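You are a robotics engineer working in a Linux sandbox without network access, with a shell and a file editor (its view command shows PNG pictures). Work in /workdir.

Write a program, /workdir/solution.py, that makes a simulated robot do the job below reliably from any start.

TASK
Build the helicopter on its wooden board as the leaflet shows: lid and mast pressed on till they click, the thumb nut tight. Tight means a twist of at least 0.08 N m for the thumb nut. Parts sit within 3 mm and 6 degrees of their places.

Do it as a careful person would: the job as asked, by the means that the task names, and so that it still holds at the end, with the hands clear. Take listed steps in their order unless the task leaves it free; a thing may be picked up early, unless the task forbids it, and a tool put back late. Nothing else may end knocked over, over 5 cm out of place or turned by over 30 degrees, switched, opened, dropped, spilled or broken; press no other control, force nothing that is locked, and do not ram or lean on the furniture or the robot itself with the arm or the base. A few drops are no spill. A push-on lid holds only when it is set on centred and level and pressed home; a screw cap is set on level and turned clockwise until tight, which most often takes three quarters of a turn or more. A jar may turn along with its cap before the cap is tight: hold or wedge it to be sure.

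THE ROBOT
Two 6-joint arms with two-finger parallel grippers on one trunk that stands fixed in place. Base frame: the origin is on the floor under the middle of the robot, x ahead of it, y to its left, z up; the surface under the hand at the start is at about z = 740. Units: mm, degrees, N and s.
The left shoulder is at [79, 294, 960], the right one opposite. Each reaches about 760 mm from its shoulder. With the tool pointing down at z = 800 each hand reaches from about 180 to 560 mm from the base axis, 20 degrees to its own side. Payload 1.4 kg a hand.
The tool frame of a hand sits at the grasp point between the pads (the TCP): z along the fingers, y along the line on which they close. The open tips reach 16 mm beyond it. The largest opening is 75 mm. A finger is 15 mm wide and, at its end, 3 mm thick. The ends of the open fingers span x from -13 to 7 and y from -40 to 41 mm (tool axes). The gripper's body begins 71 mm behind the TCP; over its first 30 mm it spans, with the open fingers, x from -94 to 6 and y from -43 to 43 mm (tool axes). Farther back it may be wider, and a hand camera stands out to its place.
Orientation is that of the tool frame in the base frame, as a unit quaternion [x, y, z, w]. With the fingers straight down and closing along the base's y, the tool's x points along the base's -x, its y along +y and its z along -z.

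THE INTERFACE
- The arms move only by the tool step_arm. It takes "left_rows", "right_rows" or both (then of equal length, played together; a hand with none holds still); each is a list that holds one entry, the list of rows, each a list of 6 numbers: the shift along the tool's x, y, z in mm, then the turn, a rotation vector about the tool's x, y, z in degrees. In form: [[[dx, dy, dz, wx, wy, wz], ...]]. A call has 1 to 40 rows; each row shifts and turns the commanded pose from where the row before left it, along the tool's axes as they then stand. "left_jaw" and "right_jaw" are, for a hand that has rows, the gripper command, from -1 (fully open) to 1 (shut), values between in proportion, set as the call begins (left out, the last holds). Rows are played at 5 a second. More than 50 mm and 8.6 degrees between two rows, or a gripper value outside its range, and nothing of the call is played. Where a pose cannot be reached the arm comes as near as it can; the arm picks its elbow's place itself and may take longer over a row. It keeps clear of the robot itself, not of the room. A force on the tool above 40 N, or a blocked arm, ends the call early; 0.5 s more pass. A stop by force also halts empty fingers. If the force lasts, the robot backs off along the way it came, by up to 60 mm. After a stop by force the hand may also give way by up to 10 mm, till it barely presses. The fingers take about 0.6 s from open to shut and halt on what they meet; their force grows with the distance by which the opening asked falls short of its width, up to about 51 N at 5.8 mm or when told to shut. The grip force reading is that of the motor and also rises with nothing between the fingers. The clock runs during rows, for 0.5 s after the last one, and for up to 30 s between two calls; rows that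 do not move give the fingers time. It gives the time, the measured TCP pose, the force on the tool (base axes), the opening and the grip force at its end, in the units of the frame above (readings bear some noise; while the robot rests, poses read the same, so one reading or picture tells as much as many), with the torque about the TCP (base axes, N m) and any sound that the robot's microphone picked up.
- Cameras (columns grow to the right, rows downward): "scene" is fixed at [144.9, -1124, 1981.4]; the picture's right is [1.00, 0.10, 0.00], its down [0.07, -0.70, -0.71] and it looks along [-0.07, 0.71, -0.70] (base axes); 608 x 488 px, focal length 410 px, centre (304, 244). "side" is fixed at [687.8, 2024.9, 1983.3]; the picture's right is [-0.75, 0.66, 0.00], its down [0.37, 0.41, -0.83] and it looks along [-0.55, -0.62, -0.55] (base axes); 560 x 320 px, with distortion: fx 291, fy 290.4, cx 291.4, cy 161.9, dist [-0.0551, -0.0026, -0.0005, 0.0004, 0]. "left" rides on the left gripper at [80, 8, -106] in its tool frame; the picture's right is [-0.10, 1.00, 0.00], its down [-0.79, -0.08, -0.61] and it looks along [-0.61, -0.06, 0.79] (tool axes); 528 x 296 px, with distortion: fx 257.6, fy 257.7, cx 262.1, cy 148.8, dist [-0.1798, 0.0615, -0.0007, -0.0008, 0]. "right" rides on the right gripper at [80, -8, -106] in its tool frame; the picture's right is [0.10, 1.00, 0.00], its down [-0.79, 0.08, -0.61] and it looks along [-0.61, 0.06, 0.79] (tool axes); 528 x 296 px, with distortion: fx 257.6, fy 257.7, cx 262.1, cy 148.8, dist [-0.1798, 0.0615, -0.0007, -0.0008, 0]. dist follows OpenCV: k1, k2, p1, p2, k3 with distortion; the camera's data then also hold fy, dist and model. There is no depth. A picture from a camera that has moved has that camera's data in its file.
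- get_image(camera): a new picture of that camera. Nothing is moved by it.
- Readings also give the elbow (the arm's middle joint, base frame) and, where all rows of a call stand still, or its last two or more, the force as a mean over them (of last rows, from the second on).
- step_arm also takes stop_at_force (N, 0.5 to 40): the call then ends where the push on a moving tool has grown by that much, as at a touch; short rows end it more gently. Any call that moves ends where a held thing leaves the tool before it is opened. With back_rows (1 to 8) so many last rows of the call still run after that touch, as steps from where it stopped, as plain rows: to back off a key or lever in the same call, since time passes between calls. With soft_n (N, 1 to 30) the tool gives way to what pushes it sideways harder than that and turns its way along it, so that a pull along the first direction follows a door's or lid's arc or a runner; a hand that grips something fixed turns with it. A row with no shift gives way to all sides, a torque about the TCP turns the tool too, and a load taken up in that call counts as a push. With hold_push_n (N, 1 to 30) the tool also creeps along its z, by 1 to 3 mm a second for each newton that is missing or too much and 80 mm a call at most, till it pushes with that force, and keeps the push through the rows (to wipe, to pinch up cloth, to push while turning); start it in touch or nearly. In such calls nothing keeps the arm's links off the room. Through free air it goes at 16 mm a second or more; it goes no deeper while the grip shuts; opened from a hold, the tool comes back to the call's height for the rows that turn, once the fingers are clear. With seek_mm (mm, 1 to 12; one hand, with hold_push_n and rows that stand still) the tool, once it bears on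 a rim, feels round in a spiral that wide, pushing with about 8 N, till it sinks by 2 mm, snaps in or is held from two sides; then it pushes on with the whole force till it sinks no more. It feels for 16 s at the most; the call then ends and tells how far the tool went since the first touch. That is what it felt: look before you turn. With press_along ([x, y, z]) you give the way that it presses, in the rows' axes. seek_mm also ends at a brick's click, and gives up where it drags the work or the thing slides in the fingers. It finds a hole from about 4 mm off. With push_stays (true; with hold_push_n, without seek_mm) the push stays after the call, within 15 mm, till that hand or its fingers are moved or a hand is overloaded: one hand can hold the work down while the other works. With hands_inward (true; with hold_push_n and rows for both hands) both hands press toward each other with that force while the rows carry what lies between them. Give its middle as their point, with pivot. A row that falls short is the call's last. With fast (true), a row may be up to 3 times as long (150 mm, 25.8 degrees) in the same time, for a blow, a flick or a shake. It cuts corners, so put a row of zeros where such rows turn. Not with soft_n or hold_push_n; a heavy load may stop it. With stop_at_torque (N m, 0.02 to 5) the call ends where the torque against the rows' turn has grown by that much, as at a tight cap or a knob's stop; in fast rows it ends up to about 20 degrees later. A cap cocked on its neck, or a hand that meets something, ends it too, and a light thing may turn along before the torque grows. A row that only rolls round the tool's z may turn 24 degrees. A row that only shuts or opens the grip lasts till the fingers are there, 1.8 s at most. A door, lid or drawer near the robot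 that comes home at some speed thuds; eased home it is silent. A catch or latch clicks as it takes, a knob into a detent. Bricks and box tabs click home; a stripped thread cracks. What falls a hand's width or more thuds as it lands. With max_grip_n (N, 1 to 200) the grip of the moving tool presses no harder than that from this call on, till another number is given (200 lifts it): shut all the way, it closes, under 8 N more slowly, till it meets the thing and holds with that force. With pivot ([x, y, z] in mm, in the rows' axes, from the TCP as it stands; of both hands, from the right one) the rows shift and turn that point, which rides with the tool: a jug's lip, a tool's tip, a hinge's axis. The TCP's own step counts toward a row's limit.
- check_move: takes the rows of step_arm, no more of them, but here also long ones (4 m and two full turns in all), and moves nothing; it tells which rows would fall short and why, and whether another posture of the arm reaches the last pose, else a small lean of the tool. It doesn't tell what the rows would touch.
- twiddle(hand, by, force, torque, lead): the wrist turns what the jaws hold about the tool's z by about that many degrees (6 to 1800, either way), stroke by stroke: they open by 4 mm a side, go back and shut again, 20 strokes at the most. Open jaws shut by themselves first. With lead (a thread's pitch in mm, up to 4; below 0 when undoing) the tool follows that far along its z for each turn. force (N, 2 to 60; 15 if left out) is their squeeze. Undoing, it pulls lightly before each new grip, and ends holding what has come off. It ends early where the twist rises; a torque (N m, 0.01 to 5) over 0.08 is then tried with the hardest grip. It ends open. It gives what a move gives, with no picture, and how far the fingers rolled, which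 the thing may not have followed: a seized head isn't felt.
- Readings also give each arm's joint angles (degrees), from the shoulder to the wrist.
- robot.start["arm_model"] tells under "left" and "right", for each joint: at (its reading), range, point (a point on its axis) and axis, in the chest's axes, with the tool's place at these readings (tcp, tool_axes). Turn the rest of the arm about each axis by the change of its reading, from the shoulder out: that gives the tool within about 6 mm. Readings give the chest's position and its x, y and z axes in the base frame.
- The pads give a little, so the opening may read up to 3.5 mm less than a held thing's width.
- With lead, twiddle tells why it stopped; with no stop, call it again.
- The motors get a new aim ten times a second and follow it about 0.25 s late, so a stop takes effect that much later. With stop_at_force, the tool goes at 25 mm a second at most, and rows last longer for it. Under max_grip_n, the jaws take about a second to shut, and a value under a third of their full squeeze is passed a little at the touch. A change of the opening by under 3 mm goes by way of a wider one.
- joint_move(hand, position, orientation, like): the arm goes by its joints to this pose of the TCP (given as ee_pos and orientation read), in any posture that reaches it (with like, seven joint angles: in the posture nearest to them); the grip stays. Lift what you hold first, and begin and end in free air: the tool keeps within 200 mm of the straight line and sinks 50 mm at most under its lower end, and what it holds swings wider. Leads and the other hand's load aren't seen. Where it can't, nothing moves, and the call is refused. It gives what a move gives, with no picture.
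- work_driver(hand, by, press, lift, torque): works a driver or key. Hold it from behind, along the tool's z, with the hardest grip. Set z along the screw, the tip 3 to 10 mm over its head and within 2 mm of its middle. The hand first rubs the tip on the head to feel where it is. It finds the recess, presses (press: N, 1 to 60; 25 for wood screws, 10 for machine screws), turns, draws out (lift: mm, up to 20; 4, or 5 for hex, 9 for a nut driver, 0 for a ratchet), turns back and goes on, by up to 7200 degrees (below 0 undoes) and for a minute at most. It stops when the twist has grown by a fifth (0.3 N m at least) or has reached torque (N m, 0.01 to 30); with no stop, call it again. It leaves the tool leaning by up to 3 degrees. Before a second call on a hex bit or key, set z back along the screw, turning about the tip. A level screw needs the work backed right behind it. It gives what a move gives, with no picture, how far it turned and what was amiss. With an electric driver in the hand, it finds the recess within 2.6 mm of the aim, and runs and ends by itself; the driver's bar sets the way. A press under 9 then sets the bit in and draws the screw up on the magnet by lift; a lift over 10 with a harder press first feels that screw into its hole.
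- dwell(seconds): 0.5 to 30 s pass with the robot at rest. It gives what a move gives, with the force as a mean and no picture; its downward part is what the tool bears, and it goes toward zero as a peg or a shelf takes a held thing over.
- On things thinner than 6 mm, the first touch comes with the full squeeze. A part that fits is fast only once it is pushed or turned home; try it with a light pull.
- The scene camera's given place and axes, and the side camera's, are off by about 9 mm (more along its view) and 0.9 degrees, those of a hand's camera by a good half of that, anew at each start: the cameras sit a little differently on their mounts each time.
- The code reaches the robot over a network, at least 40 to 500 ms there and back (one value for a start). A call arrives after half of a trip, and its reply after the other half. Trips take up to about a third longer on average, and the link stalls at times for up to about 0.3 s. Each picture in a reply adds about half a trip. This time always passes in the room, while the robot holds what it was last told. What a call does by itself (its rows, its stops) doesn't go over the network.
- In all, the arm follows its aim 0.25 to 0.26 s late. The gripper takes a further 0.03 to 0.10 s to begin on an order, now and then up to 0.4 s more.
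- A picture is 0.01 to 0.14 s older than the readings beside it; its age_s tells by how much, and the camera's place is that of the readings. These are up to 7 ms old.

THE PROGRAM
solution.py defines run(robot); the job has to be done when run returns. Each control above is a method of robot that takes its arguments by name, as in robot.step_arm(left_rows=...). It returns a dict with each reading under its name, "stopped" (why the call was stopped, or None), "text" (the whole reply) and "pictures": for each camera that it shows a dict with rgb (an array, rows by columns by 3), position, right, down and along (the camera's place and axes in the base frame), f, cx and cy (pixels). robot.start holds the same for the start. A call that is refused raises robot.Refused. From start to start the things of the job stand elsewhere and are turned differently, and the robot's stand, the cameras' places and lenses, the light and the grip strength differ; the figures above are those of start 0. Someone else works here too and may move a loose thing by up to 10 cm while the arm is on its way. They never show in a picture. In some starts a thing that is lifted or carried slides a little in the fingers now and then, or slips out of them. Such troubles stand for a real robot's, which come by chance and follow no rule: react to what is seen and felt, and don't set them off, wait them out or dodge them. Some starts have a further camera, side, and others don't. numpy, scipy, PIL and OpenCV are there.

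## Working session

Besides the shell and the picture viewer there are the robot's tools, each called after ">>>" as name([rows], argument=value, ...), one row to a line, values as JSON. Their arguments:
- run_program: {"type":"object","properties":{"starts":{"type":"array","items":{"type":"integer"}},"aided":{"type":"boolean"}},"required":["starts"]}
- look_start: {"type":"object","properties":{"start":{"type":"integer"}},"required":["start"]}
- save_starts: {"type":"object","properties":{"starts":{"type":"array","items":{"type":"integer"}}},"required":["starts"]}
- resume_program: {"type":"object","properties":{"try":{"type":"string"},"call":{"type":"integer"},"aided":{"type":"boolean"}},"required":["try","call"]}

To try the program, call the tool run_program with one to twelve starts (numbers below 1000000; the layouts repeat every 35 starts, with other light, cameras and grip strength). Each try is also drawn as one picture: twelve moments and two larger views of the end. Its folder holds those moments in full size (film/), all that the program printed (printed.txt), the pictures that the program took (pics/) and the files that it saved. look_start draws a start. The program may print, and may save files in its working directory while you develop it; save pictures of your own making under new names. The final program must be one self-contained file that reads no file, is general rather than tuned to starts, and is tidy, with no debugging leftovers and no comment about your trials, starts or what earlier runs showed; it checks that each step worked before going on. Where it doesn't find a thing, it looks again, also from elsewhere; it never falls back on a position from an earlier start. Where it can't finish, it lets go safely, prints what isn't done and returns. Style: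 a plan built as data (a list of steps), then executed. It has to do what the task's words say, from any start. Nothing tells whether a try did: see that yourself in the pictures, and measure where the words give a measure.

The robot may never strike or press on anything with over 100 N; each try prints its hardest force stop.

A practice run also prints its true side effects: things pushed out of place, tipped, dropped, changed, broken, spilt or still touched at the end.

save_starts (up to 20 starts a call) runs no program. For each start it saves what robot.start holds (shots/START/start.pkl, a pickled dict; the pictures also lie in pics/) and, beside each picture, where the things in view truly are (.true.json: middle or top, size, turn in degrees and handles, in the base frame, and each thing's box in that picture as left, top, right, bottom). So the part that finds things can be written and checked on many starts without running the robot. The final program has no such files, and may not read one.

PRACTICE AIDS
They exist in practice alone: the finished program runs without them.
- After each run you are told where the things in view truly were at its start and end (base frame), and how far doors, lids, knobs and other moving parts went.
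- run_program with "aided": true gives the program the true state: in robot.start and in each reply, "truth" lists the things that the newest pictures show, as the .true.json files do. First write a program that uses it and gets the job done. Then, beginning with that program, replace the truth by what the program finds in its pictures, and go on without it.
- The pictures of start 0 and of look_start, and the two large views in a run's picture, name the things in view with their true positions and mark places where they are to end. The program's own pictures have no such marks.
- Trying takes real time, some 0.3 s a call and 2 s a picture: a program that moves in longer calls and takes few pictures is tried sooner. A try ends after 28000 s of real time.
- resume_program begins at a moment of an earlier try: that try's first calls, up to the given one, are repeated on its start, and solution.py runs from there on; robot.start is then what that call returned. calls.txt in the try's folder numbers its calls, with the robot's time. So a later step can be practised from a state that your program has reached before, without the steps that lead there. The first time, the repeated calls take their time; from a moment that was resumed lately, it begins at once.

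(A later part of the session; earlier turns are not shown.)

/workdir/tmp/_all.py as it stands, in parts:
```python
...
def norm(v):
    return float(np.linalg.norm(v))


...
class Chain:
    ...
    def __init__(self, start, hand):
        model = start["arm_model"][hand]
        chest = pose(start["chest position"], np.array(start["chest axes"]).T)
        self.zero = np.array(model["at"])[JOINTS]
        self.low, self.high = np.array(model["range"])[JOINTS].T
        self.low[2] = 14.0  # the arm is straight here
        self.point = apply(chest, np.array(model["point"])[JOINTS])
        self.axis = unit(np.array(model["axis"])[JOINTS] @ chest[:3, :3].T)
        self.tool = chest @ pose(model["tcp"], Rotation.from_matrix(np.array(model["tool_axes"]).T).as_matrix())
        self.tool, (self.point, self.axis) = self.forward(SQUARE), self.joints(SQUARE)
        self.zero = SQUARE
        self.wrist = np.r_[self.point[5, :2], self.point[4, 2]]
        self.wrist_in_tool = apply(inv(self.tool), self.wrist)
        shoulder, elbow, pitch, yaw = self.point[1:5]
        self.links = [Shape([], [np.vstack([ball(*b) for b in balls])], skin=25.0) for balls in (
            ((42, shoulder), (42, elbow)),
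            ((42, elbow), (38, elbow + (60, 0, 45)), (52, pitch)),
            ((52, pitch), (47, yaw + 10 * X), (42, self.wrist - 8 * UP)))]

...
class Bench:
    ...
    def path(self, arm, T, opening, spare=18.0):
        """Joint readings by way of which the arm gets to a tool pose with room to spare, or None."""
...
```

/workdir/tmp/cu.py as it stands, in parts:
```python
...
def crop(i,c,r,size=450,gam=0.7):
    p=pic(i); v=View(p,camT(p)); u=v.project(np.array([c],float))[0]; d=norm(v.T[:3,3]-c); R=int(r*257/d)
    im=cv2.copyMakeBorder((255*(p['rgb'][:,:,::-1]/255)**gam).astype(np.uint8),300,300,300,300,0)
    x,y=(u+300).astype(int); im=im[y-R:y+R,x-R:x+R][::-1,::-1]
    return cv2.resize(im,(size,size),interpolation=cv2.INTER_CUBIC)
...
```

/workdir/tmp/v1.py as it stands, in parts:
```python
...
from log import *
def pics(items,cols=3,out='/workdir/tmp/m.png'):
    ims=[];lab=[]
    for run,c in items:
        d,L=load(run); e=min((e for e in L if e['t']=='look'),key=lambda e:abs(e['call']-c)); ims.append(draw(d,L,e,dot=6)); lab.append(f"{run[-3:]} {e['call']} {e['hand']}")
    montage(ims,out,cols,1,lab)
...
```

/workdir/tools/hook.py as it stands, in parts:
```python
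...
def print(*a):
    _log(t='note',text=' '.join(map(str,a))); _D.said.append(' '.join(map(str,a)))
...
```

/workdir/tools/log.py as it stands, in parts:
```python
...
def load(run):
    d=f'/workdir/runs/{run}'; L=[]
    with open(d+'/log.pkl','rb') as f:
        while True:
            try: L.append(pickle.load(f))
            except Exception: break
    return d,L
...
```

```bash
cd /workdir && sed -n 170,503p src/k_skills.py
```

```text
class Fitting:
    """The putting of an arm's load into its place."""

    def __init__(self, bench, hold, step, base):
        self.bench, self.arm, self.thing, self.drop = bench, hold.arm, hold.arm.load, hold.drop
        self.step, self.base, self.end = step, base, hold.drop or -2
        self.watchers, self.aside = [], np.zeros(3)
        self.thing.rename(flat(0, 0, 0, -hold.spin))

    def tool_at(self, height):
        return shifted(self.base.T @ self.step.at, self.aside + height * self.base.T[:3, 2]) @ inv(self.thing.local)

    def miss(self):
        """How far the part is from its place: shift and turn in the place's axes, taken at its socket."""
        socket = pose(self.thing.kind.socket * UP)
        miss = gap(shifted(self.base.T @ self.step.at, self.aside) @ socket, self.thing.T @ socket)
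        return miss * np.r_[np.ones(5), self.thing.kind.period > 0]

    def go(self, height, stride=3.0, **options):
        self.arm.glide(self.tool_at(height), stride, **options)

    def look(self):
        look_at_load(self.bench, self.arm, *self.watchers)

    def approach(self):
        """Brings the part over its place, and the other hand's camera to the side of it."""
        bench, arm, depth = self.bench, self.arm, self.step.depth
        bench.travel(arm, self.tool_at(depth + HOVER))
        self.look()
        watcher, joint = bench.other(arm), apply(self.base.T @ self.step.at, (0, 0, depth + self.thing.kind.socket))
        sweep = [body for T in (self.tool_at(depth), self.tool_at(self.drop), backed(self.tool_at(self.drop), APPROACH))
                 for body in gripper(T, WIDEST) + arm.links(arm.tool.readings_for(T))]
        if not watcher.load and bench.watch(watcher, joint, [self.base, self.thing], joint - arm.camera.T[:3, 3], sweep):
            self.watchers = [watcher]
            bench.look(watcher, self.base, self.thing)
        if self.base.match < MATCHED and bench.board.match < MATCHED:
            raise Trouble("the board is not where it was")

    def align(self):
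        """Centres the part just above its first touch. The last steps all lead down, which keeps the joints' play on one side."""
        depth = self.step.depth
        for above in (13, 8, 4.5):
            self.go(depth + above, 4)
            if above < 10:
                self.look()
        for tolerance in (0.7, 0.8, 1.0, 1.2, 1.5):
            self.go(depth + 2)
            if norm(self.miss()[:2]) < tolerance:
                break
            self.go(depth + 9, 8, learn=0)
            self.go(depth + 5, learn=0.3)

    def lower(self):
        """Lowers the part in short steps, to the end height or until it is held up. Tells the height it got to."""
        arm, height, free = self.arm, self.step.depth + 2, self.arm.force[2]
        while height > self.end:
            entering = height > self.step.depth - 7
            heights = np.linspace(height, max(self.end, height - (2 if entering else 9)), 2 if entering else 4)[1:]
            arm.play([arm.tool.readings_for(self.tool_at(h)) for h in heights], learn=0)
            height = heights[-1]
            lag = self.miss()[2] - height
            if lag > 4.5 or (lag > 2 and arm.force[2] - free > 4.5):
                break
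        return self.miss()[2]

    def feel(self, height):
        """Feels for the guide with the part standing on its rim. Tells the height it got to."""
        self.go(height + 1.5, learn=0)
        self.arm.seek(self.step.seek)
        self.arm.tool.read(self.arm.q, 2.0)
        return self.miss()[2]

    def work_down(self, height):
        """Sways the part down its guide for as long as it yields. Tells the height it got to."""
        while self.end + 5 < height < self.step.depth - 4:
            self.arm.wiggle(self.tool_at(height - 2), max(self.end + 2 - height, -12))
            before, height = height, self.miss()[2]
            if height > before - 3:
                break
        return height

    def enter(self):
        """Gets the part into its guide and down to where it is let go. Where it is held up, it is tried a little aside."""
        depth = self.step.depth
        rim = depth - min(3.5, depth / 2)
        for aside in ((0, 0), (0, 0), (1.1, 0), (-0.55, 1), (-0.55, -1)):
            self.aside = np.r_[aside, 0.0]
            self.align()
            height = self.lower()
            if self.step.seek and height > rim:
                height = self.feel(height)
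            height = self.work_down(height)
            if height < min(rim, max(self.end + 5, self.step.drop + 4)):
                self.look()
                if norm(self.miss()[:2]) < 4 and self.miss()[2] < depth - min(2, depth / 3):
                    self.aside = np.zeros(3)
                    return
            print(f"The {self.thing.name} was held up {height:.1f} mm above its place.")
            if height < depth - 2:
                self.arm.wiggle(self.tool_at(height), depth + 3 - height)
            self.go(depth + 17, 5)
            self.arm.tool.read(self.arm.q, 2.0)
        self.go(depth + HOVER)
        raise Trouble(f"the {self.thing.name} does not go in")

    def touch_up(self):
        """Turns a part that is already in its guide the right way, and brings it down."""
        height = max(self.miss()[2], self.drop)
        for _ in range(2):
            self.go(height, learn=0)
            self.look()
        self.work_down(height)
        self.go(self.end, learn=0)

    def seated(self, leeway):
        """Looks whether the part, let go, sits in its place. None tells that it is not seen there."""
        thing, limit = self.thing, 1.0 if self.thing.fittings < 3 else 1.25
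        thing.put(self.base, self.step.at, leeway * np.array([0.7, 0.7, 3 + self.drop / 2, 1.5, 1.5, 3 * thing.kind.shows_turn]))
        if True not in [self.bench.look(eye, thing)[0] for eye in (self.arm, *self.watchers)]:
            return None
        miss = self.miss()
        turned = self.base.name == "mast" and abs(miss[5]) > min(2.4 + 0.8 * thing.fittings, 5)
        return norm(miss[:3]) < 2.6 * limit and norm(miss[3:5]) < 4 * limit and not turned

    def confirm(self):
        """Makes sure that the part sits in its place, if need be by a look from elsewhere, and that its catch holds."""
        bench, arm, thing, step = self.bench, self.arm, self.thing, self.step
        thing.fittings += 1
        seated = self.seated(1)
        if not seated and bench.watch(arm, apply(thing.T, thing.shape.middle), [thing], arm.view.T[:3, 2], []):
            seated = self.seated(3)
        if seated is None:
            thing.guided, thing.match = False, 0.0
            with contextlib.suppress(Trouble):
                find(bench, thing)
            seated = thing.parent is self.base
            print(f"The {thing.name} does not show in its place, " + ("nor elsewhere." if seated else "but on the table."))
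        miss = self.miss()
        thing.guided = norm(miss[:2]) < 4 and miss[2] < step.depth - 2 and norm(miss[3:5]) < 12
        if not seated:
            raise Trouble(f"the {thing.name} does not sit in its place")
        if bench.latched() < step.clicks and thing.fittings < 3:
            raise Trouble(f"the {thing.name} has not clicked")
        thing.pin(self.base, step.at, (0.6, 0.6, 0.4, 0.5, 0.5, 10))
        thing.built = True

    def bring_home(self):
        if self.thing.guided:
            self.touch_up()
        else:
            self.enter()
            self.thing.guided = True
            if self.miss()[2] < self.drop - 3:
                self.go(self.drop, learn=0)
        if self.step.clicks:
            press(self.bench, self.arm, self.step.clicks, lambda: self.tool_at(max(self.miss()[2] - 1, 0)))

    def run(self):
        if not self.thing.guided:
            self.approach()
        try:
            self.bring_home()
        except Slip as slip:
            print(f"Trouble: {slip}.")
            self.thing.known = True
        let_go(self.bench, self.arm, RELEASE_SLACK)
        self.confirm()


class Screwing:
    """The turning of the nut on the mast. The hand leans toward its shoulder and swings round the mast, stroke by stroke."""
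    OPENING, TWIST = 40.0, 0.13

    def __init__(self, bench, step):
        self.bench, self.step, self.nut, self.mast = bench, step, bench.named(step.part)[0], bench.named(step.base)[0]
        _, self.arm, self.lean, self.headings = min((self.longest_stroke(arm, lean) for arm in bench.arms for lean in range(0, 55, 9)),
                                                    key=lambda stroke: stroke[0])
        if len(self.headings) < 5:
            raise Trouble("the nut cannot be reached for turning")

    def tool_at(self, heading, lean, sink=0.0):
        return flat(*apply(self.nut.T, (0, 0, 9 - sink)), heading) @ pose(R=turn((0, -lean, 0)) @ DOWN) @ pose(-PAD)

    def longest_stroke(self, arm, lean):
        """A cost, and the headings in clockwise order, of an arm's best stroke at a lean."""
        headings, fixtures = np.arange(180, -180, -4), self.bench.fixtures(self.nut)
        tools = np.array([self.tool_at(heading, lean) for heading in headings])
        margins = np.min([arm.chain.margin(arm.tool.roughly_for(tools @ pose(-d * UP))) + d / 10 for d in (0, APPROACH)], axis=0)
        free = [margin > 9 and arm.room_at(T, self.OPENING, fixtures, reach=3) > 1.5 for margin, T in zip(margins, tools)]
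        stroke = max((list(run) for good, run in itertools.groupby(range(len(free)), free.__getitem__) if good), key=len, default=[])
        while len(stroke) > 29:
            stroke.pop(0 if margins[stroke[0]] < margins[stroke[-1]] else -1)
        return lean / 6 - len(stroke) + 3 * np.sum(arm.shunning(tools[stroke[:1]])), arm, lean, headings[stroke]

    def swing(self, headings, sink=0.0, **options):
        return self.arm.play([self.arm.tool.readings_for(self.tool_at(h, self.lean, sink)) for h in headings], **options)

    def look(self):
        """Tells how far the nut has yet to go down."""
        for leeway in ((0.15, 0.15, 0.6, 0.1, 0.1, 0), (3, 3, 3, 2, 2, 0)):
            self.nut.loosen(leeway)
            if self.bench.look(self.arm, self.nut)[0]:
                return (inv(self.mast.T @ self.step.at) @ self.nut.T)[2, 3]
        raise Trouble("the nut is not on the mast")

    def grip(self, force):
        self.arm.settle(self.tool_at(self.headings[0], self.lean), 1.0)
        self.arm.play([], 0, rest=7, learn=0, max_grip_n=force)
        if not -4.5 < self.arm.opening - 28 < 2.5:
            raise Trouble(f"the jaws missed the nut and stood at {self.arm.opening:.1f} mm")

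    def stroke(self, force):
        """Grips the nut, turns it, lets go and swings back. Tells whether it withstood the twist."""
        arm = self.arm
        self.grip(force)
        stopped = self.swing(self.headings[1:], 0.5, learn=0, stop_at_torque=self.TWIST)
        arm.play([], self.OPENING, rest=3, learn=0)
        heading = yaw_of(arm.tool.T @ inv(self.tool_at(0, self.lean)))
        self.swing([h for h in self.headings[::2][::-1] if h > heading] or self.headings[:1])
        return stopped is not None

    def turn_home(self):
        """Turns the nut until it has withstood the twist three times in a row. A grip that slips there is made firmer."""
        force, stops = 16, 0
        for _ in range(3600 // np.ptp(self.headings) + 6):
            left = self.look()
            stops = stops + 1 if self.stroke(force) else 0
            if stops == 3 and left < 2.5:
                return
            force = min(force + 3 * (left < 0.5 and not stops), 28)
        raise Trouble("the nut does not come tight")

    def relatch(self):
        """Presses a catch that has popped open home again. If that fails, it first lifts it by the nut till it is quite open."""
        seat = self.tool_at(self.headings[0], self.lean)
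        for lift in (0, 8, 8, 11):
            if self.bench.latched() < self.step.clicks:
                self.grip(40)
                self.arm.glide(raised(seat, lift), 3, learn=0)
                self.arm.glide(seat, 3, learn=0)
                press(self.bench, self.arm, self.step.clicks, lambda: raised(seat, -1))
                self.arm.jaws(self.OPENING)

    def run(self):
        bench, arm = self.bench, self.arm
        bench.park(bench.other(arm))
        bench.travel(arm, backed(self.tool_at(self.headings[0], self.lean), APPROACH), self.OPENING)
        try:
            self.look()
            arm.glide(backed(self.tool_at(self.headings[0], self.lean), 8))
            self.turn_home()
            self.relatch()
        finally:
            arm.jaws(self.OPENING)
            arm.glide(backed(arm.tool.T, APPROACH), 6)


def tighten(bench, step):
    screwing = Screwing(bench, step)
    with screwing.arm.trying(screwing.tool_at(screwing.headings[0], screwing.lean)):
        screwing.run()
    return True


def locate(bench, thing):
    """Makes sure that it is known where a thing lies, and how it is turned."""
    if bench.carrier(thing).match < MATCHED and not bench.holding(thing):
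        find(bench, bench.carrier(thing))
    if not (thing.oriented or thing.toppled or bench.holding(thing)):
        orient(bench, thing)


def prepare(bench, thing, step, goal, coming=()):
    """The grasp that serves both to take a part and to fit it. While there is none, it moves the part a stage on instead."""
    hold, place, takeover = next_move(bench, thing, step, goal, coming)
    if hold is None:
        return draw_in(bench, thing)
    if place is None:
        return hold
    if hold.arm.load is not thing:
        take(bench, hold, thing)
    thing.relays += 1
    with hold.arm.trying(place @ hold.grasp):
        if thing.kind.stands:
            set_down(bench, hold.arm, place)
        else:
            bench.travel(hold.arm, place @ inv(thing.local))
            take(bench, takeover, thing)


def advance(bench, thing, step, base):
    """Makes one move toward a step's end: passes the part on, takes it, or fits it. Tells whether the step is done."""
    if max(base.match, bench.board.match) < MATCHED:
        find(bench, bench.board)
    locate(bench, thing)
    goal = base.T @ step.at
    hold = prepare(bench, thing, step, goal)
    if hold is None:
        return False
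    if hold.arm.load is not thing:
        take(bench, hold, thing)
        if not thing.guided:
            return False
    with hold.arm.trying(goal @ flat(0, 0, 0, hold.spin) @ hold.grasp):
        Fitting(bench, hold, step, base).run()
    return True


def attach(bench, step):
    """Goes on with the part that is under way. Else, of those that have given the least trouble, it takes a stray one or the nearest."""
    base, = bench.named(step.base)
    thing = min((t for t in bench.named(step.part) if not t.built), key=lambda t: (
        not (bench.holding(t) or t.guided), t.setbacks, t.known and not t.toppled, norm((t.T - base.T @ step.at)[:3, 3])))
    try:
        return advance(bench, thing, step, base)
    except Trouble as trouble:
        thing.setbacks += not isinstance(trouble, Slip)
        raise


def lay_out(bench, step):
    """Moves a part that the rotors would later put out of reach. Tells whether none such is left."""
    poses, coming = {"board": bench.board.T}, []
    for earlier in [*itertools.takewhile(lambda other: other is not step, ASSEMBLY), step]:
        poses[earlier.part] = poses[earlier.base] @ earlier.at
        coming.append((KINDS[earlier.part].shape, poses[earlier.part]))
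    for thing in sorted(bench.named(step.part), key=lambda t: not bench.holding(t)):
        locate(bench, thing)
        if prepare(bench, thing, step, poses[step.part], coming[:-1]) is None:
            return False
    return True
```

```bash
cd /workdir && cat > tmp/endpics.py <<'E'
import glob,json,os,sys,numpy as np
from PIL import Image,ImageDraw
B={197:(465,-120),198:(465,-70),200:(415,-20),201:(465,30),203:(415,-170),204:(515,30),205:(465,-20),206:(415,-20),207:(515,-19),208:(465,-170),209:(415,-20),179:(515,-20)}
def pics(s):
    fs=glob.glob(f'runs/026_start{s}/pics/*.json'); fs=[f for f in fs if '.true' not in f]
    return sorted(fs,key=lambda f:int(os.path.basename(f).split('_')[0]))
if __name__=='__main__':
  for part,starts in enumerate((list(B)[:6],list(B)[6:])):
    M=Image.new('RGB',(528*3,296*4))
    for i,s in enumerate(starts):
        fs=pics(s); last=fs[-1]; hand=last.split('_')[-1]
        other=[f for f in fs if not f.endswith(hand)][-1]
        for j,f in enumerate((last,other)):
            im=Image.open(f[:-5]+'.png').convert('RGB'); ImageDraw.Draw(im).text((4,4),f'{s} {os.path.basename(f)[:-5]}',fill=(255,0,255))
            M.paste(im,(528*(i%3),296*(2*(i//3)+j)))
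    M.save(f'tmp/end{part}.png')
E
python tmp/endpics.py
```

```text
(no output)
```

View /workdir/tmp/end0.png

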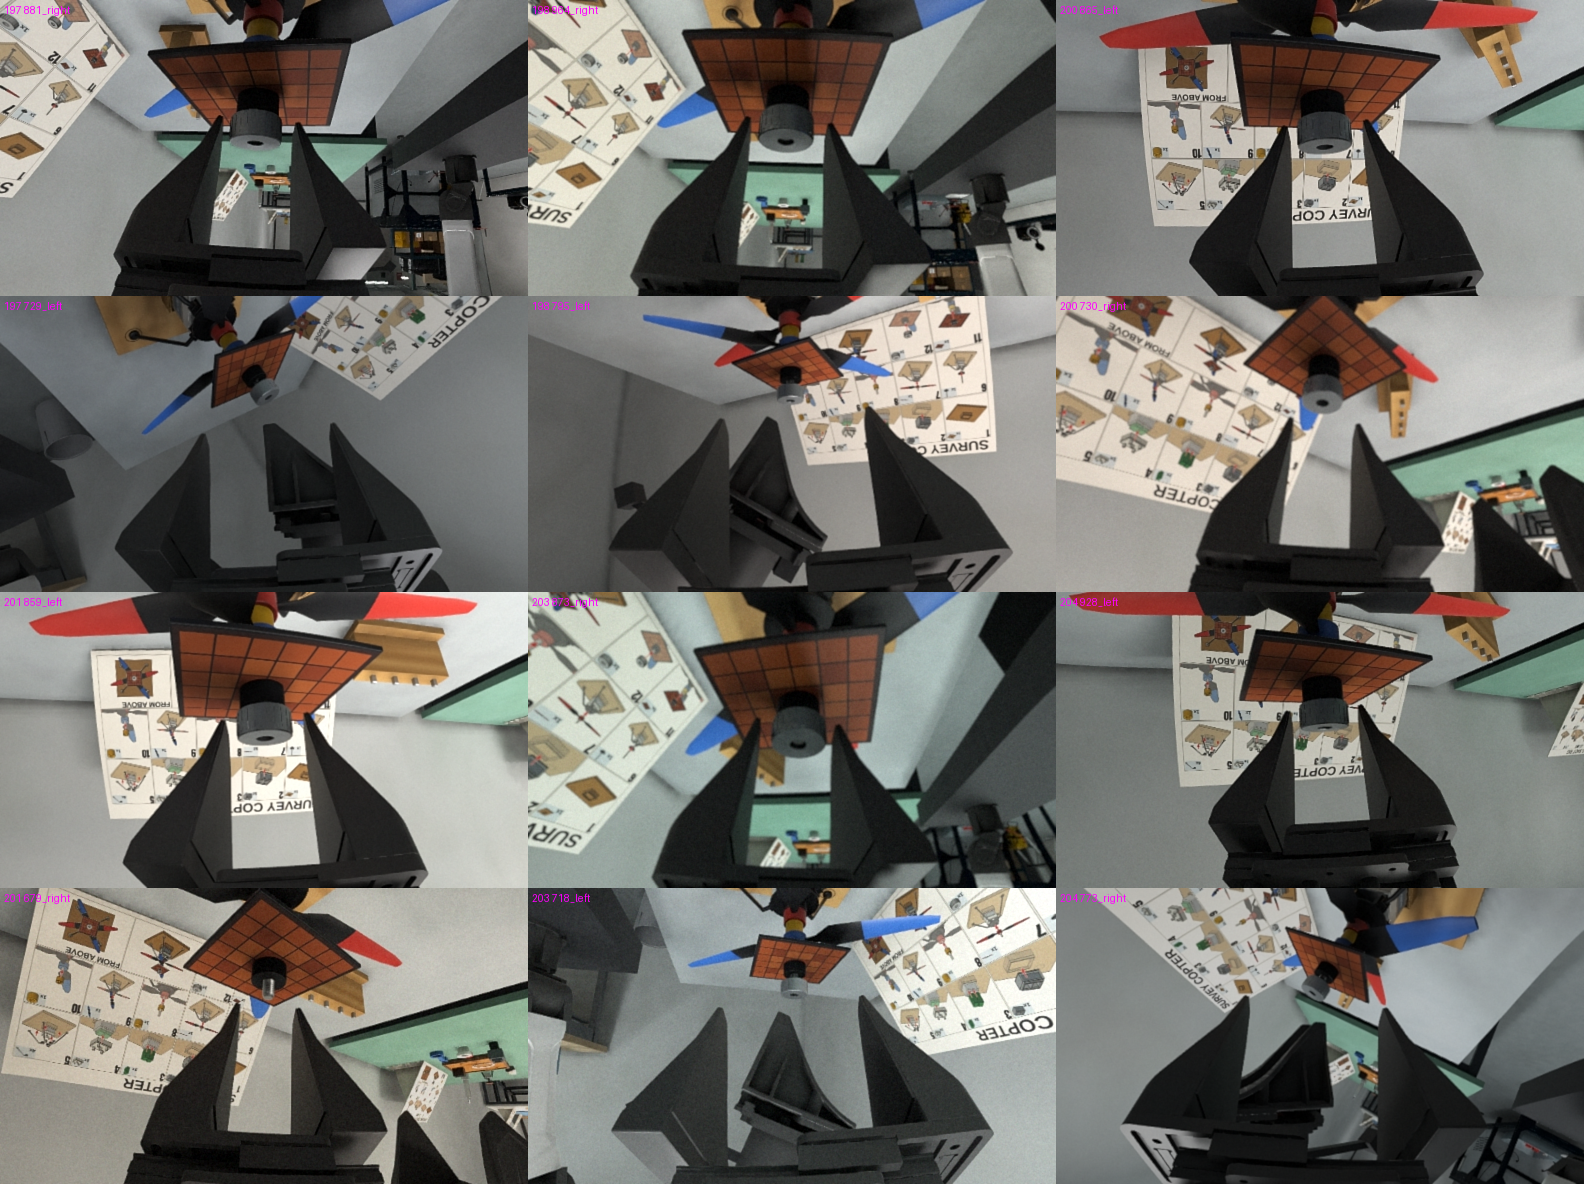

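View /workdir/tmp/end1.png

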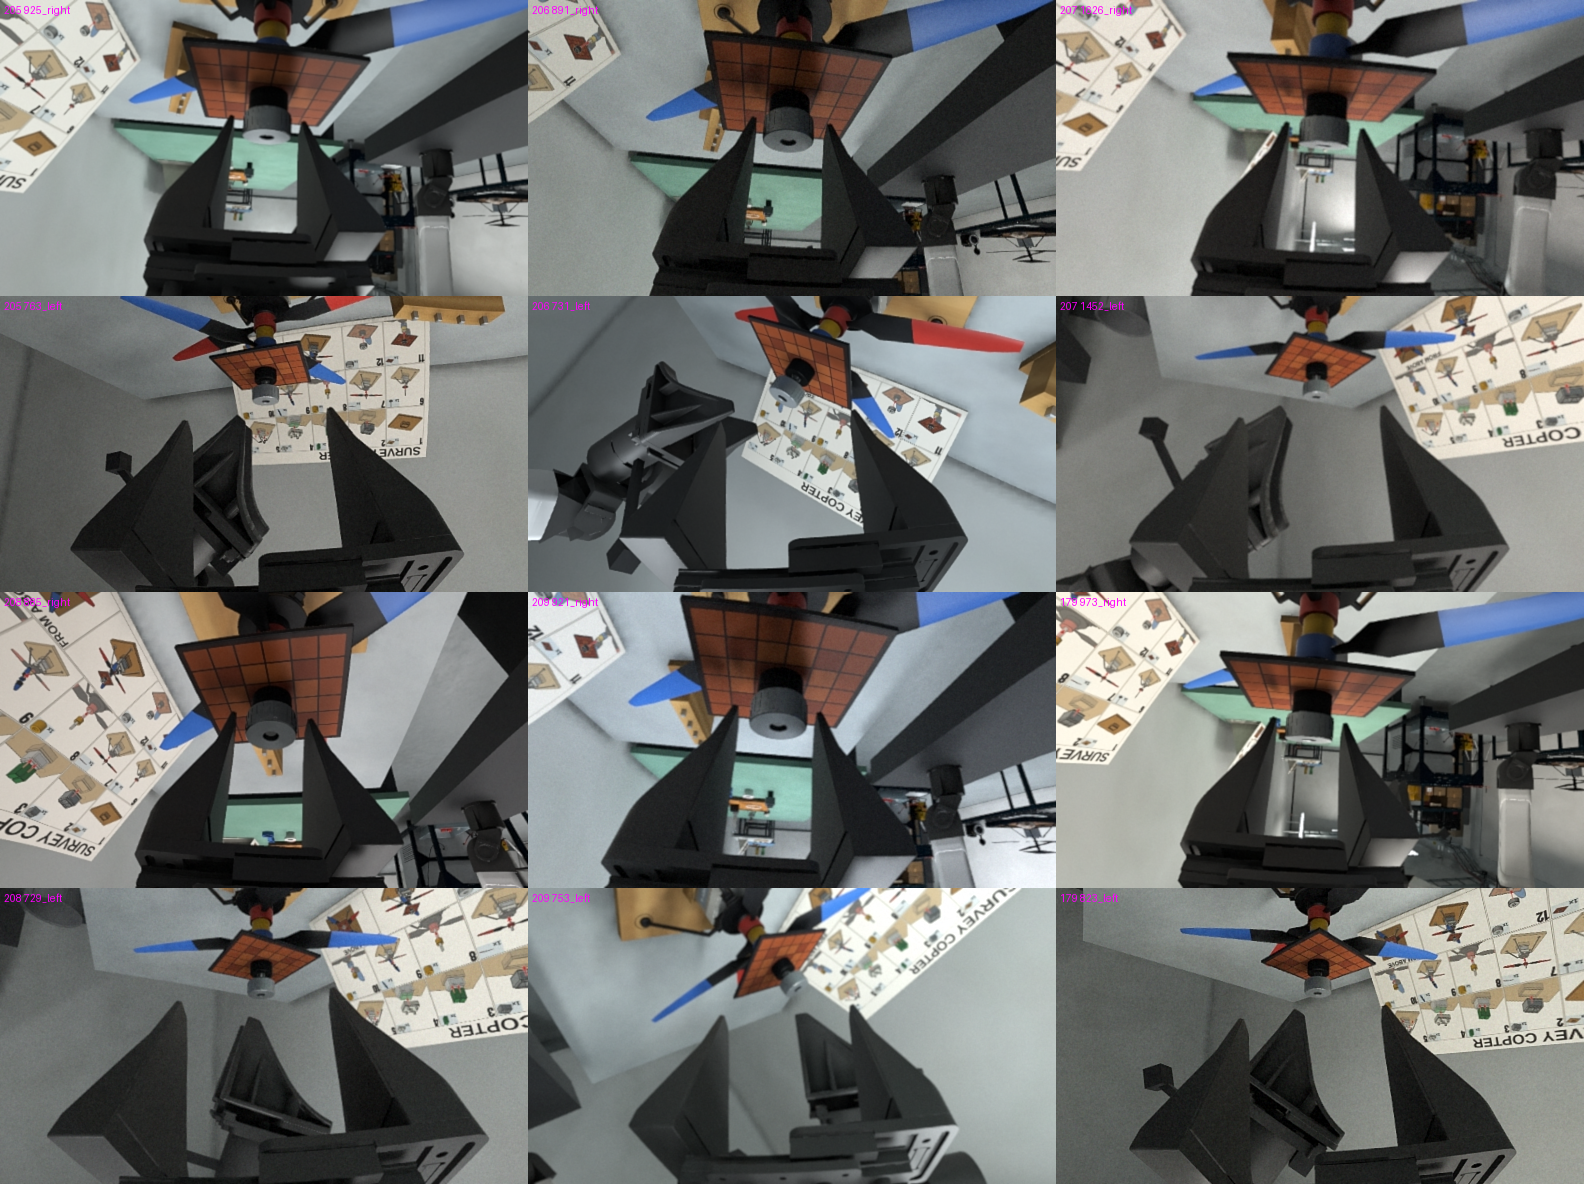

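```bash
cd /workdir && cat > tmp/legpics.py <<'E'
import sys; sys.path.insert(0,'tmp')
from endpics import *
import cv2
def proj(c,P):
    R=np.array([c['right'],c['down'],c['along']]); C=(np.atleast_2d(P)-c['position'])@R.T
    x=C[:,:2]/C[:,2:]; r=(x**2).sum(1,keepdims=True); d=c['dist']
    return x*(1+d[0]*r+d[1]*r*r)*c['f']+[c['cx'],c['cy']],C[:,2],np.sqrt(r[:,0])
S=[198,204,206,207,209,179]
M=Image.new('RGB',(260*6,220*len(S)))
for i,s in enumerate(S):
    fs=[f for f in pics(s) if 'left' in f or 'right' in f]; cs=[json.load(open(f)) for f in fs]; b=np.array([*B[s],805.])
    good=[]
    for k,c in enumerate(cs):
        uv,z,r=proj(c,b+[[0,0,0],[0,0,-45]])
        if (z>150).all() and (r<1.1).all() and (uv[:,0]>60).all() and (uv[:,0]<470).all() and (uv[:,1]>22).all() and (uv[:,1]<190).all(): good.append((k,uv[0],z[0]))
    pick=[]
    for hand in('left','right'):
        g=[x for x in good if hand in fs[x[0]]]; out=[]
        for x in g[::-1]:
            if all(np.linalg.norm(np.subtract(cs[x[0]]['position'],cs[y[0]]['position']))>70 for y in out): out.append(x)
        pick+=out[:3]
    for j,(k,uv,z) in enumerate(pick):
        w=135*257/z; im=Image.open(fs[k][:-5]+'.png').convert('RGB').crop((uv[0]-w,uv[1]-w*.85,uv[0]+w,uv[1]+w*.85)).resize((260,220),Image.LANCZOS).rotate(180)
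        im=Image.fromarray((255*(np.asarray(im)/255)**.65).astype('uint8'))
        ImageDraw.Draw(im).text((4,4),f'{s} {os.path.basename(fs[k])[:-5]}',fill=(255,0,255)); M.paste(im,(260*j,220*i))
M.save('tmp/legs_end.png')
E
python tmp/legpics.py
```

```text
(no output)
```

View /workdir/tmp/legs_end.png

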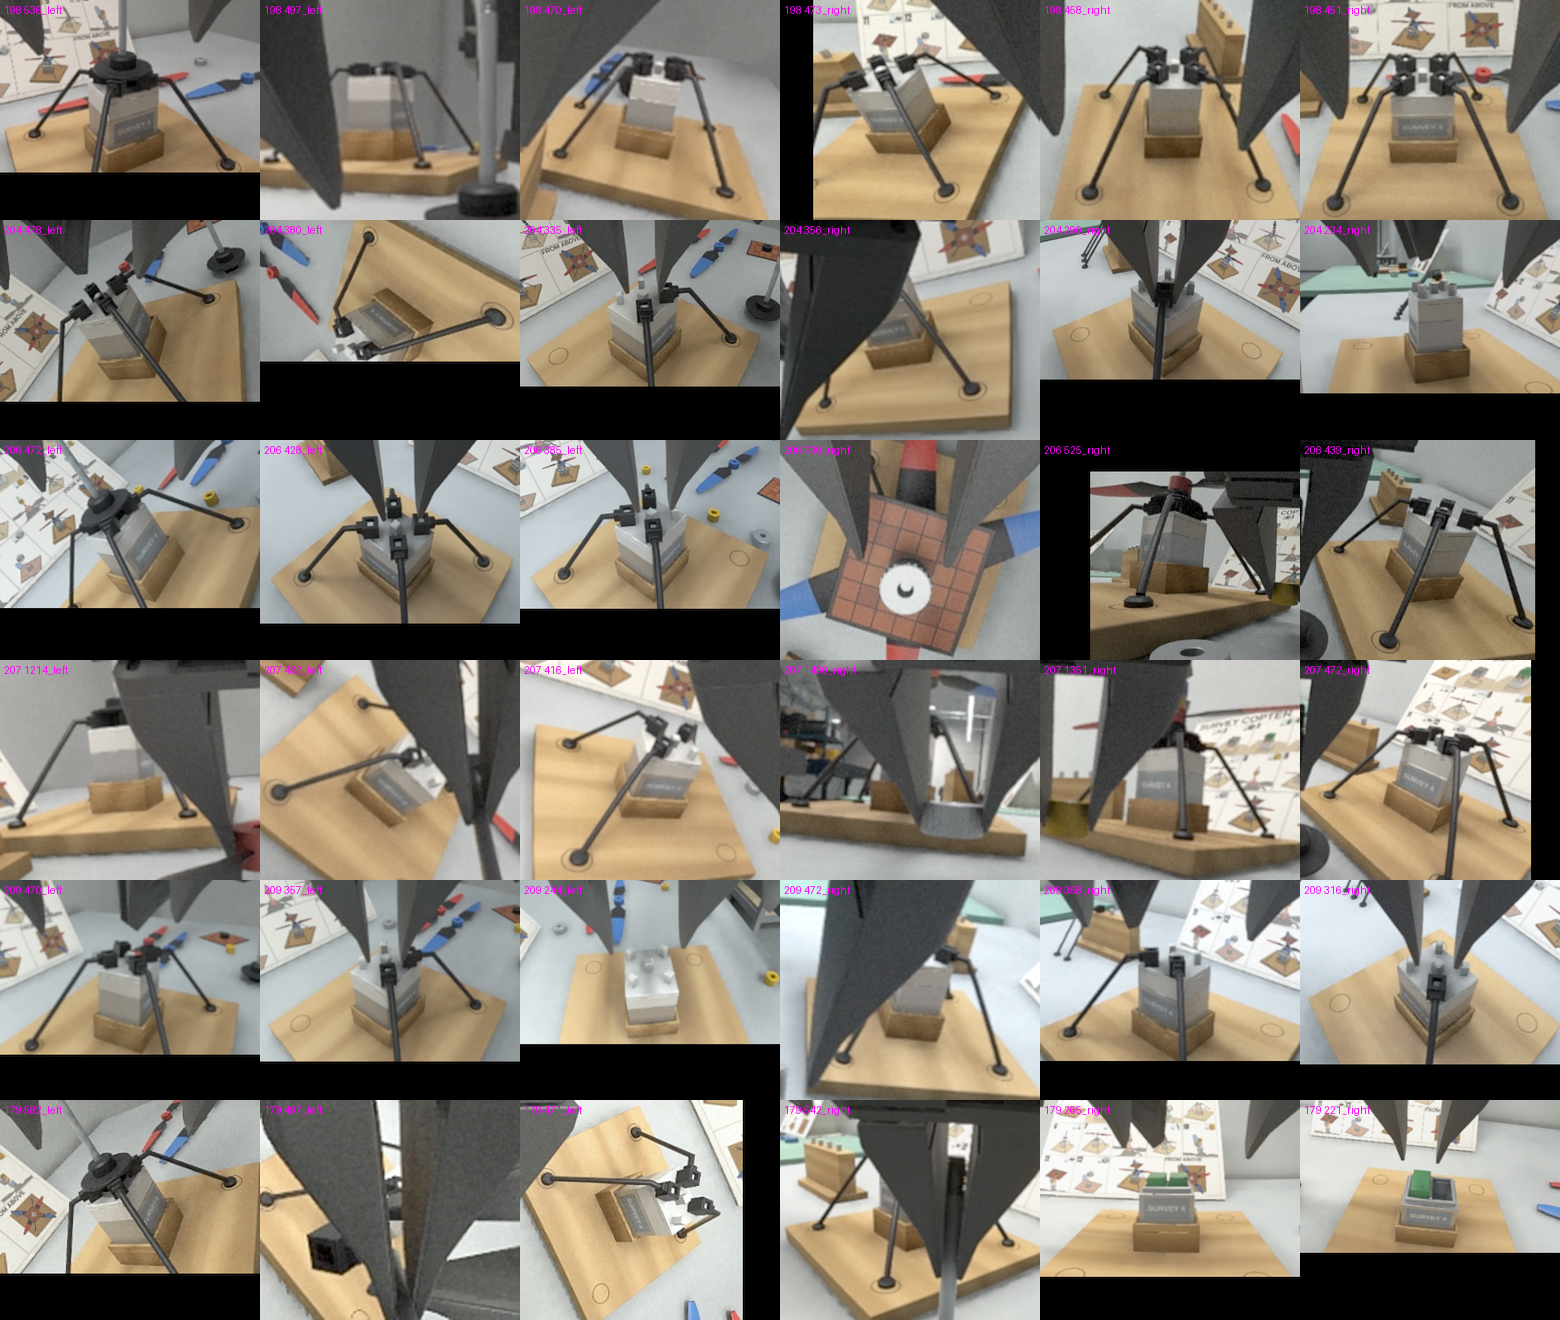

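```bash
cd /workdir && grep -n -i "mast\b\|MAST\|def rotor\|rotor" src/d_parts.py | cut -c1-190; grep -n "def shunning" -B14 -A8 src/g_arm.py; grep -n "def wiggle" -A14 src/g_arm.py; cat > tmp/e207.py <<'E'
import sys; sys.path.insert(0,'tmp')
from endpics import *
fs=[f for f in pics(207) if 560<int(os.path.basename(f).split('_')[0])<1300]
print(len(fs)); print(' '.join(os.path.basename(f)[:-5].replace('_left','L').replace('_right','R') for f in fs))
sel=fs[::max(1,len(fs)//22)][:24]
M=Image.new('RGB',(396*4,222*6))
for i,f in enumerate(sel):
    im=Image.open(f[:-5]+'.png').convert('RGB').resize((396,222)).rotate(180); ImageDraw.Draw(im).text((4,4),os.path.basename(f)[:-5],fill=(255,0,255)); M.paste(im,(396*(i%4),222*(i//4)))
M.save('tmp/m.png')
E
python tmp/e207.py
```

```text
74:def mast_shapes(side=20.2, z0=16.0, z1=18.3, boss=13.5, z2=31.7, r=3.95, top=123.7):
75:    """The mast, and its foot alone."""
88:def rotor_shape(pitch, r=12.2, hole=4.1, z=8.0, w0=3.0, x1=23.0, w1=4.5, x2=41.0, w2=16.5, x3=75.0, w3=14.5, w4=5.5):
153:MAST, MAST_FOOT = mast_shapes()
155:ROTOR_SITES = sites((0, 0, 10.5), 24, range(54, 127, 12)) + sites((0, 0, 19), 24, range(-48, 49, 12), 2.0)
169:    "mast": Kind(MAST, [("dark", ring(22, 18, n=8)), ("pale", ring(45, 0, n=8))], 90, sites((0, 0, 78), 8, AROUND),
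171:    **{f"{colour} rotor": Kind(rotor_shape(pitch), [(colour, ring(8, 15, n=6)), (colour, dots((-135, -90, 90, 135), [0], 8)),
172:                                                    ("dark", dots((-55, 55), [0], 8))], 180, ROTOR_SITES)
194:         "leg": Fall("dark", [(90, 0, 0), (-90, 0, 0), (0, -45, 0)]), "mast": Fall("dark", [(0, 103.4, 0), (0, 40, 0)]),
170-    def strain(self, T):
171-        """A cost for each of a stack of tool poses, which grows toward the ends of the joints' travel."""
172-        margin = self.chain.margin(self.tool.roughly_for(T))
173-        return np.where(margin > 5, (np.maximum(24 - margin, 0) / 12) ** 2, np.inf)
174-
175-    @contextlib.contextmanager
176-    def trying(self, T):
177-        """Notes a tool pose as one to shun if what is done there fails."""
178-        try:
179-            yield
180-        except Trouble:
181-            self.failures.append(T)
182-            raise
183-
184:    def shunning(self, T):
185-        """A cost for each of a stack of tool poses, which is high near those that have failed."""
186-        return sum(4 * np.exp(-(((T - failed)[:, :3] * (3, 3, 3, 0.025)) ** 2).sum((1, 2))) for failed in self.failures)
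187-
188-    def room_at(self, T, opening, obstacles, load=(), reach=20.0):
189-        """How much room the arm has, up to the reach, with its tool at a pose. The load is in the tool's frame."""
190-        q = self.tool.roughly_for(T)
191-        if not self.chain.margin(q) > -2:
192-            return -1.0
141:    def wiggle(self, start, rise, sway=2.2):
142-        """Moves up or down from a pose while swaying to all sides, so that a part on a peg or rod does not bind."""
143-        lean = start[:3, 2] * (1, 1, 0)
144-        forth = unit(lean + 0.01 * X)
145-        sways = [s * sway * way for way in (forth, np.cross(UP, forth)) for s in (1, 0, -1, 0)]
146-        count = 4 * int(np.ceil(max(abs(rise) / 6, 2)))
147-        shifts = [rise * (k + 1) / count * UP + np.sign(rise) * 2 * lean + sways[k % 8] for k in range(count)]
148-        self.play([self.tool.readings_for(shifted(start, d)) for d in shifts], learn=0)
149-
150-    def bear_down(self, force, *poses):
151-        """Commands the joints so far past each of the poses that the pads push straight down there with a force."""
152-        torques = self.chain.torques(self.q, apply(self.tool.T, PAD), -force * UP)
153-        self.play([self.tool.readings_for(T) + np.degrees(torques / STIFFNESS) for T in poses], learn=0)
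154-
155-    def seek(self, width):
150
562R 563L 565R 566L 590R 591L 593R 594L 614R 615L 618R 619L 633R 635L 638R 639L 641R 642L 663R 664L 666R 667L 684R 685L 687R 688L 709R 710L 712R 713L 726R 727L 729R 730L 751R 753L 756R 757L 759R 760L 777R 778L 780R 781L 794R 795L 798R 799L 816R 817L 819R 820L 840R 841L 843R 844L 859R 861L 864R 865L 867R 868L 885R 886L 888R 889L 903R 904L 906R 907L 914R 915L 917R 918L 935R 936L 938R 939L 953R 955L 959R 960L 962R 963L 980R 981L 983R 984L 998R 999L 1001R 1002L 1026R 1027L 1029R 1030L 1050R 1051L 1053R 1054L 1071R 1073L 1076R 1077L 1080R 1081L 1098R 1099L 1101R 1102L 1122R 1123L 1125R 1126L 1147R 1148L 1150R 1151L 1171R 1172L 1174R 1175L 1196R 1203R 1207L 1209L 1214L 1216L 1218R 1221L 1222R 1224L 1225R 1250L 1251R 1254L 1255R 1257R 1259R 1264R 1268R 1270L 1273R 1274L 1276R 1277L 1294R 1295L 1298R 1299L
```

View /workdir/tmp/m.png

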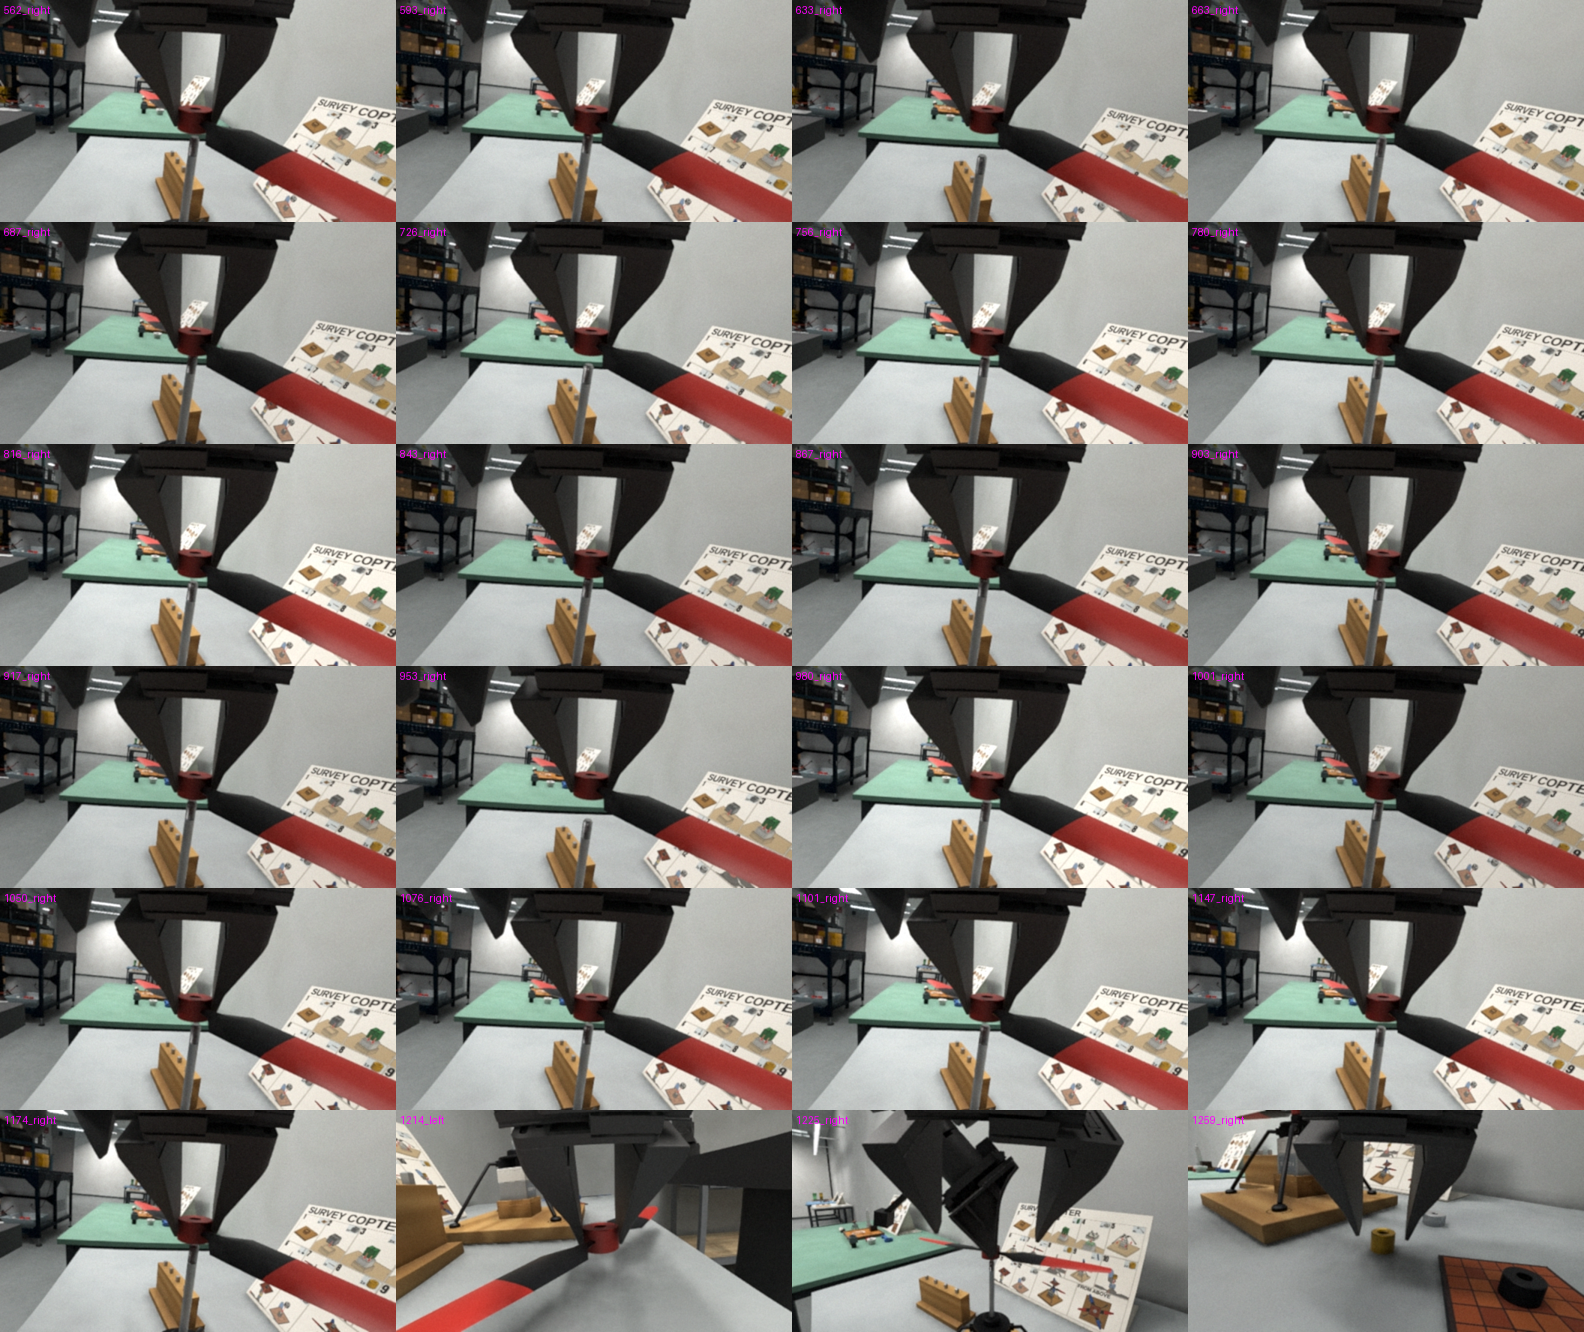

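```bash
cd /workdir && cat > tmp/e198.py <<'E'
import sys; sys.path.insert(0,'tmp')
from endpics import *
import cv2
num=lambda f:int(os.path.basename(f).split('_')[0])
fs=[f for f in pics(198) if 385<num(f)<480]
print(' '.join(os.path.basename(f)[:-5].replace('_left','L').replace('_right','R') for f in fs))
sel=fs[-26:][::1][:20]
M=Image.new('RGB',(396*4,222*7))
for i,f in enumerate(sel):
    im=Image.open(f[:-5]+'.png').convert('RGB').resize((396,222)).rotate(180); ImageDraw.Draw(im).text((4,4),'198 '+os.path.basename(f)[:-5],fill=(255,0,255)); M.paste(im,(396*(i%4),222*(i//4)))
# last picture with green at both cell tops
def proj(c,P):
    R=np.array([c['right'],c['down'],c['along']]); C=(np.atleast_2d(P)-c['position'])@R.T
    x=C[:,:2]/C[:,2:]; r=(x**2).sum(1,keepdims=True); d=c['dist']
    return x*(1+d[0]*r+d[1]*r*r)*c['f']+[c['cx'],c['cy']],C[:,2],np.sqrt(r[:,0])
for j,s in enumerate((200,201,206,207,209)):
    best=[]
    for f in pics(s):
        if not('left' in f or 'right' in f) or num(f)>330: continue
        c=json.load(open(f)); uv,z,r=proj(c,[*B[s],825.]); uv=uv[0]; z=z[0]
        if z<100 or r[0]>1.1 or not(30<uv[0]<500 and 15<uv[1]<280): continue
        w=60*257/z; im=Image.open(f[:-5]+'.png').convert('RGB').crop((uv[0]-w*1.4,uv[1]-w,uv[0]+w*1.4,uv[1]+w)).resize((310,222),Image.LANCZOS).rotate(180)
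        h=cv2.cvtColor(np.asarray(im),cv2.COLOR_RGB2HSV); g=((abs(h[...,0]-65.)<12)&(h[...,1]>100)).mean()
        if g>.012: best.append((f,im))
    for k,(f,im) in enumerate((best[-1],best[-4])):
        ImageDraw.Draw(im).text((4,4),f'{s} '+os.path.basename(f)[:-5],fill=(255,0,255)); M.paste(im,(315*j,222*(5+k)))
M.save('tmp/m.png')
E
python tmp/e198.py; python - <<'E'
import glob,os,collections,time
G=collections.defaultdict(list)
for d in sorted(glob.glob('/workdir/runs/0*')):
    try:
        n=sum(1 for _ in open(d+'/calls.txt')); ts=[os.path.getmtime(f) for f in glob.glob(d+'/*')+glob.glob(d+'/pics/*')[:2000]]
        G[os.path.basename(d)[:3]].append((n,min(ts),max(ts)))
    except Exception as e: pass
for k,v in list(G.items())[-12:]: print(k,len(v),'calls',sum(x[0] for x in v),'max',max(x[0] for x in v),time.strftime('%H:%M',time.gmtime(min(x[1] for x in v))),'ends',sorted(time.strftime('%H:%M',time.gmtime(x[2])) for x in v))
E
```

```text
387L 388R 394R 396R 398L 401R 402L 404R 405L 420R 421L 424R 425L 427R 429R 434R 438R 440L 444R 445L 447R 448L 451R 454R 456R 458R 461L 464R 467R 470L 473R 475R 477R 479R
015 2 calls 14 max 7 00:00 ends ['17:43', '17:43']
016 2 calls 1417 max 730 00:00 ends ['18:21', '18:22']
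017 1 calls 862 max 862 00:00 ends ['19:17']
018 8 calls 5627 max 930 00:00 ends ['19:33', '19:43', '20:00', '20:00', '20:14', '20:15', '20:15', '20:21']
019 1 calls 861 max 861 00:00 ends ['21:09']
020 9 calls 4712 max 858 00:00 ends ['22:01', '22:06', '22:14', '22:38', '23:22', '23:24', '23:26', '23:27', '23:31']
021 12 calls 7681 max 873 00:00 ends ['00:13', '00:22', '00:32', '00:33', '00:40', '01:07', '01:08', '01:13', '01:13', '01:13', '01:22', '01:23']
022 1 calls 885 max 885 00:00 ends ['03:15']
023 4 calls 1067 max 416 00:00 ends ['03:45', '03:54', '04:00', '04:04']
024 12 calls 9402 max 884 00:00 ends ['04:28', '05:00', '05:01', '05:02', '05:03', '05:03', '05:05', '05:05', '05:06', '05:07', '05:09', '05:14']
025 12 calls 4179 max 421 00:00 ends ['05:34', '05:42', '05:50', '05:52', '05:52', '05:53', '05:53', '05:54', '05:54', '05:55', '05:58', '06:00']
026 12 calls 11020 max 1573 00:00 ends ['07:05', '07:06', '07:07', '07:08', '07:09', '07:09', '07:09', '07:09', '07:10', '07:10', '07:14', '07:36']
```

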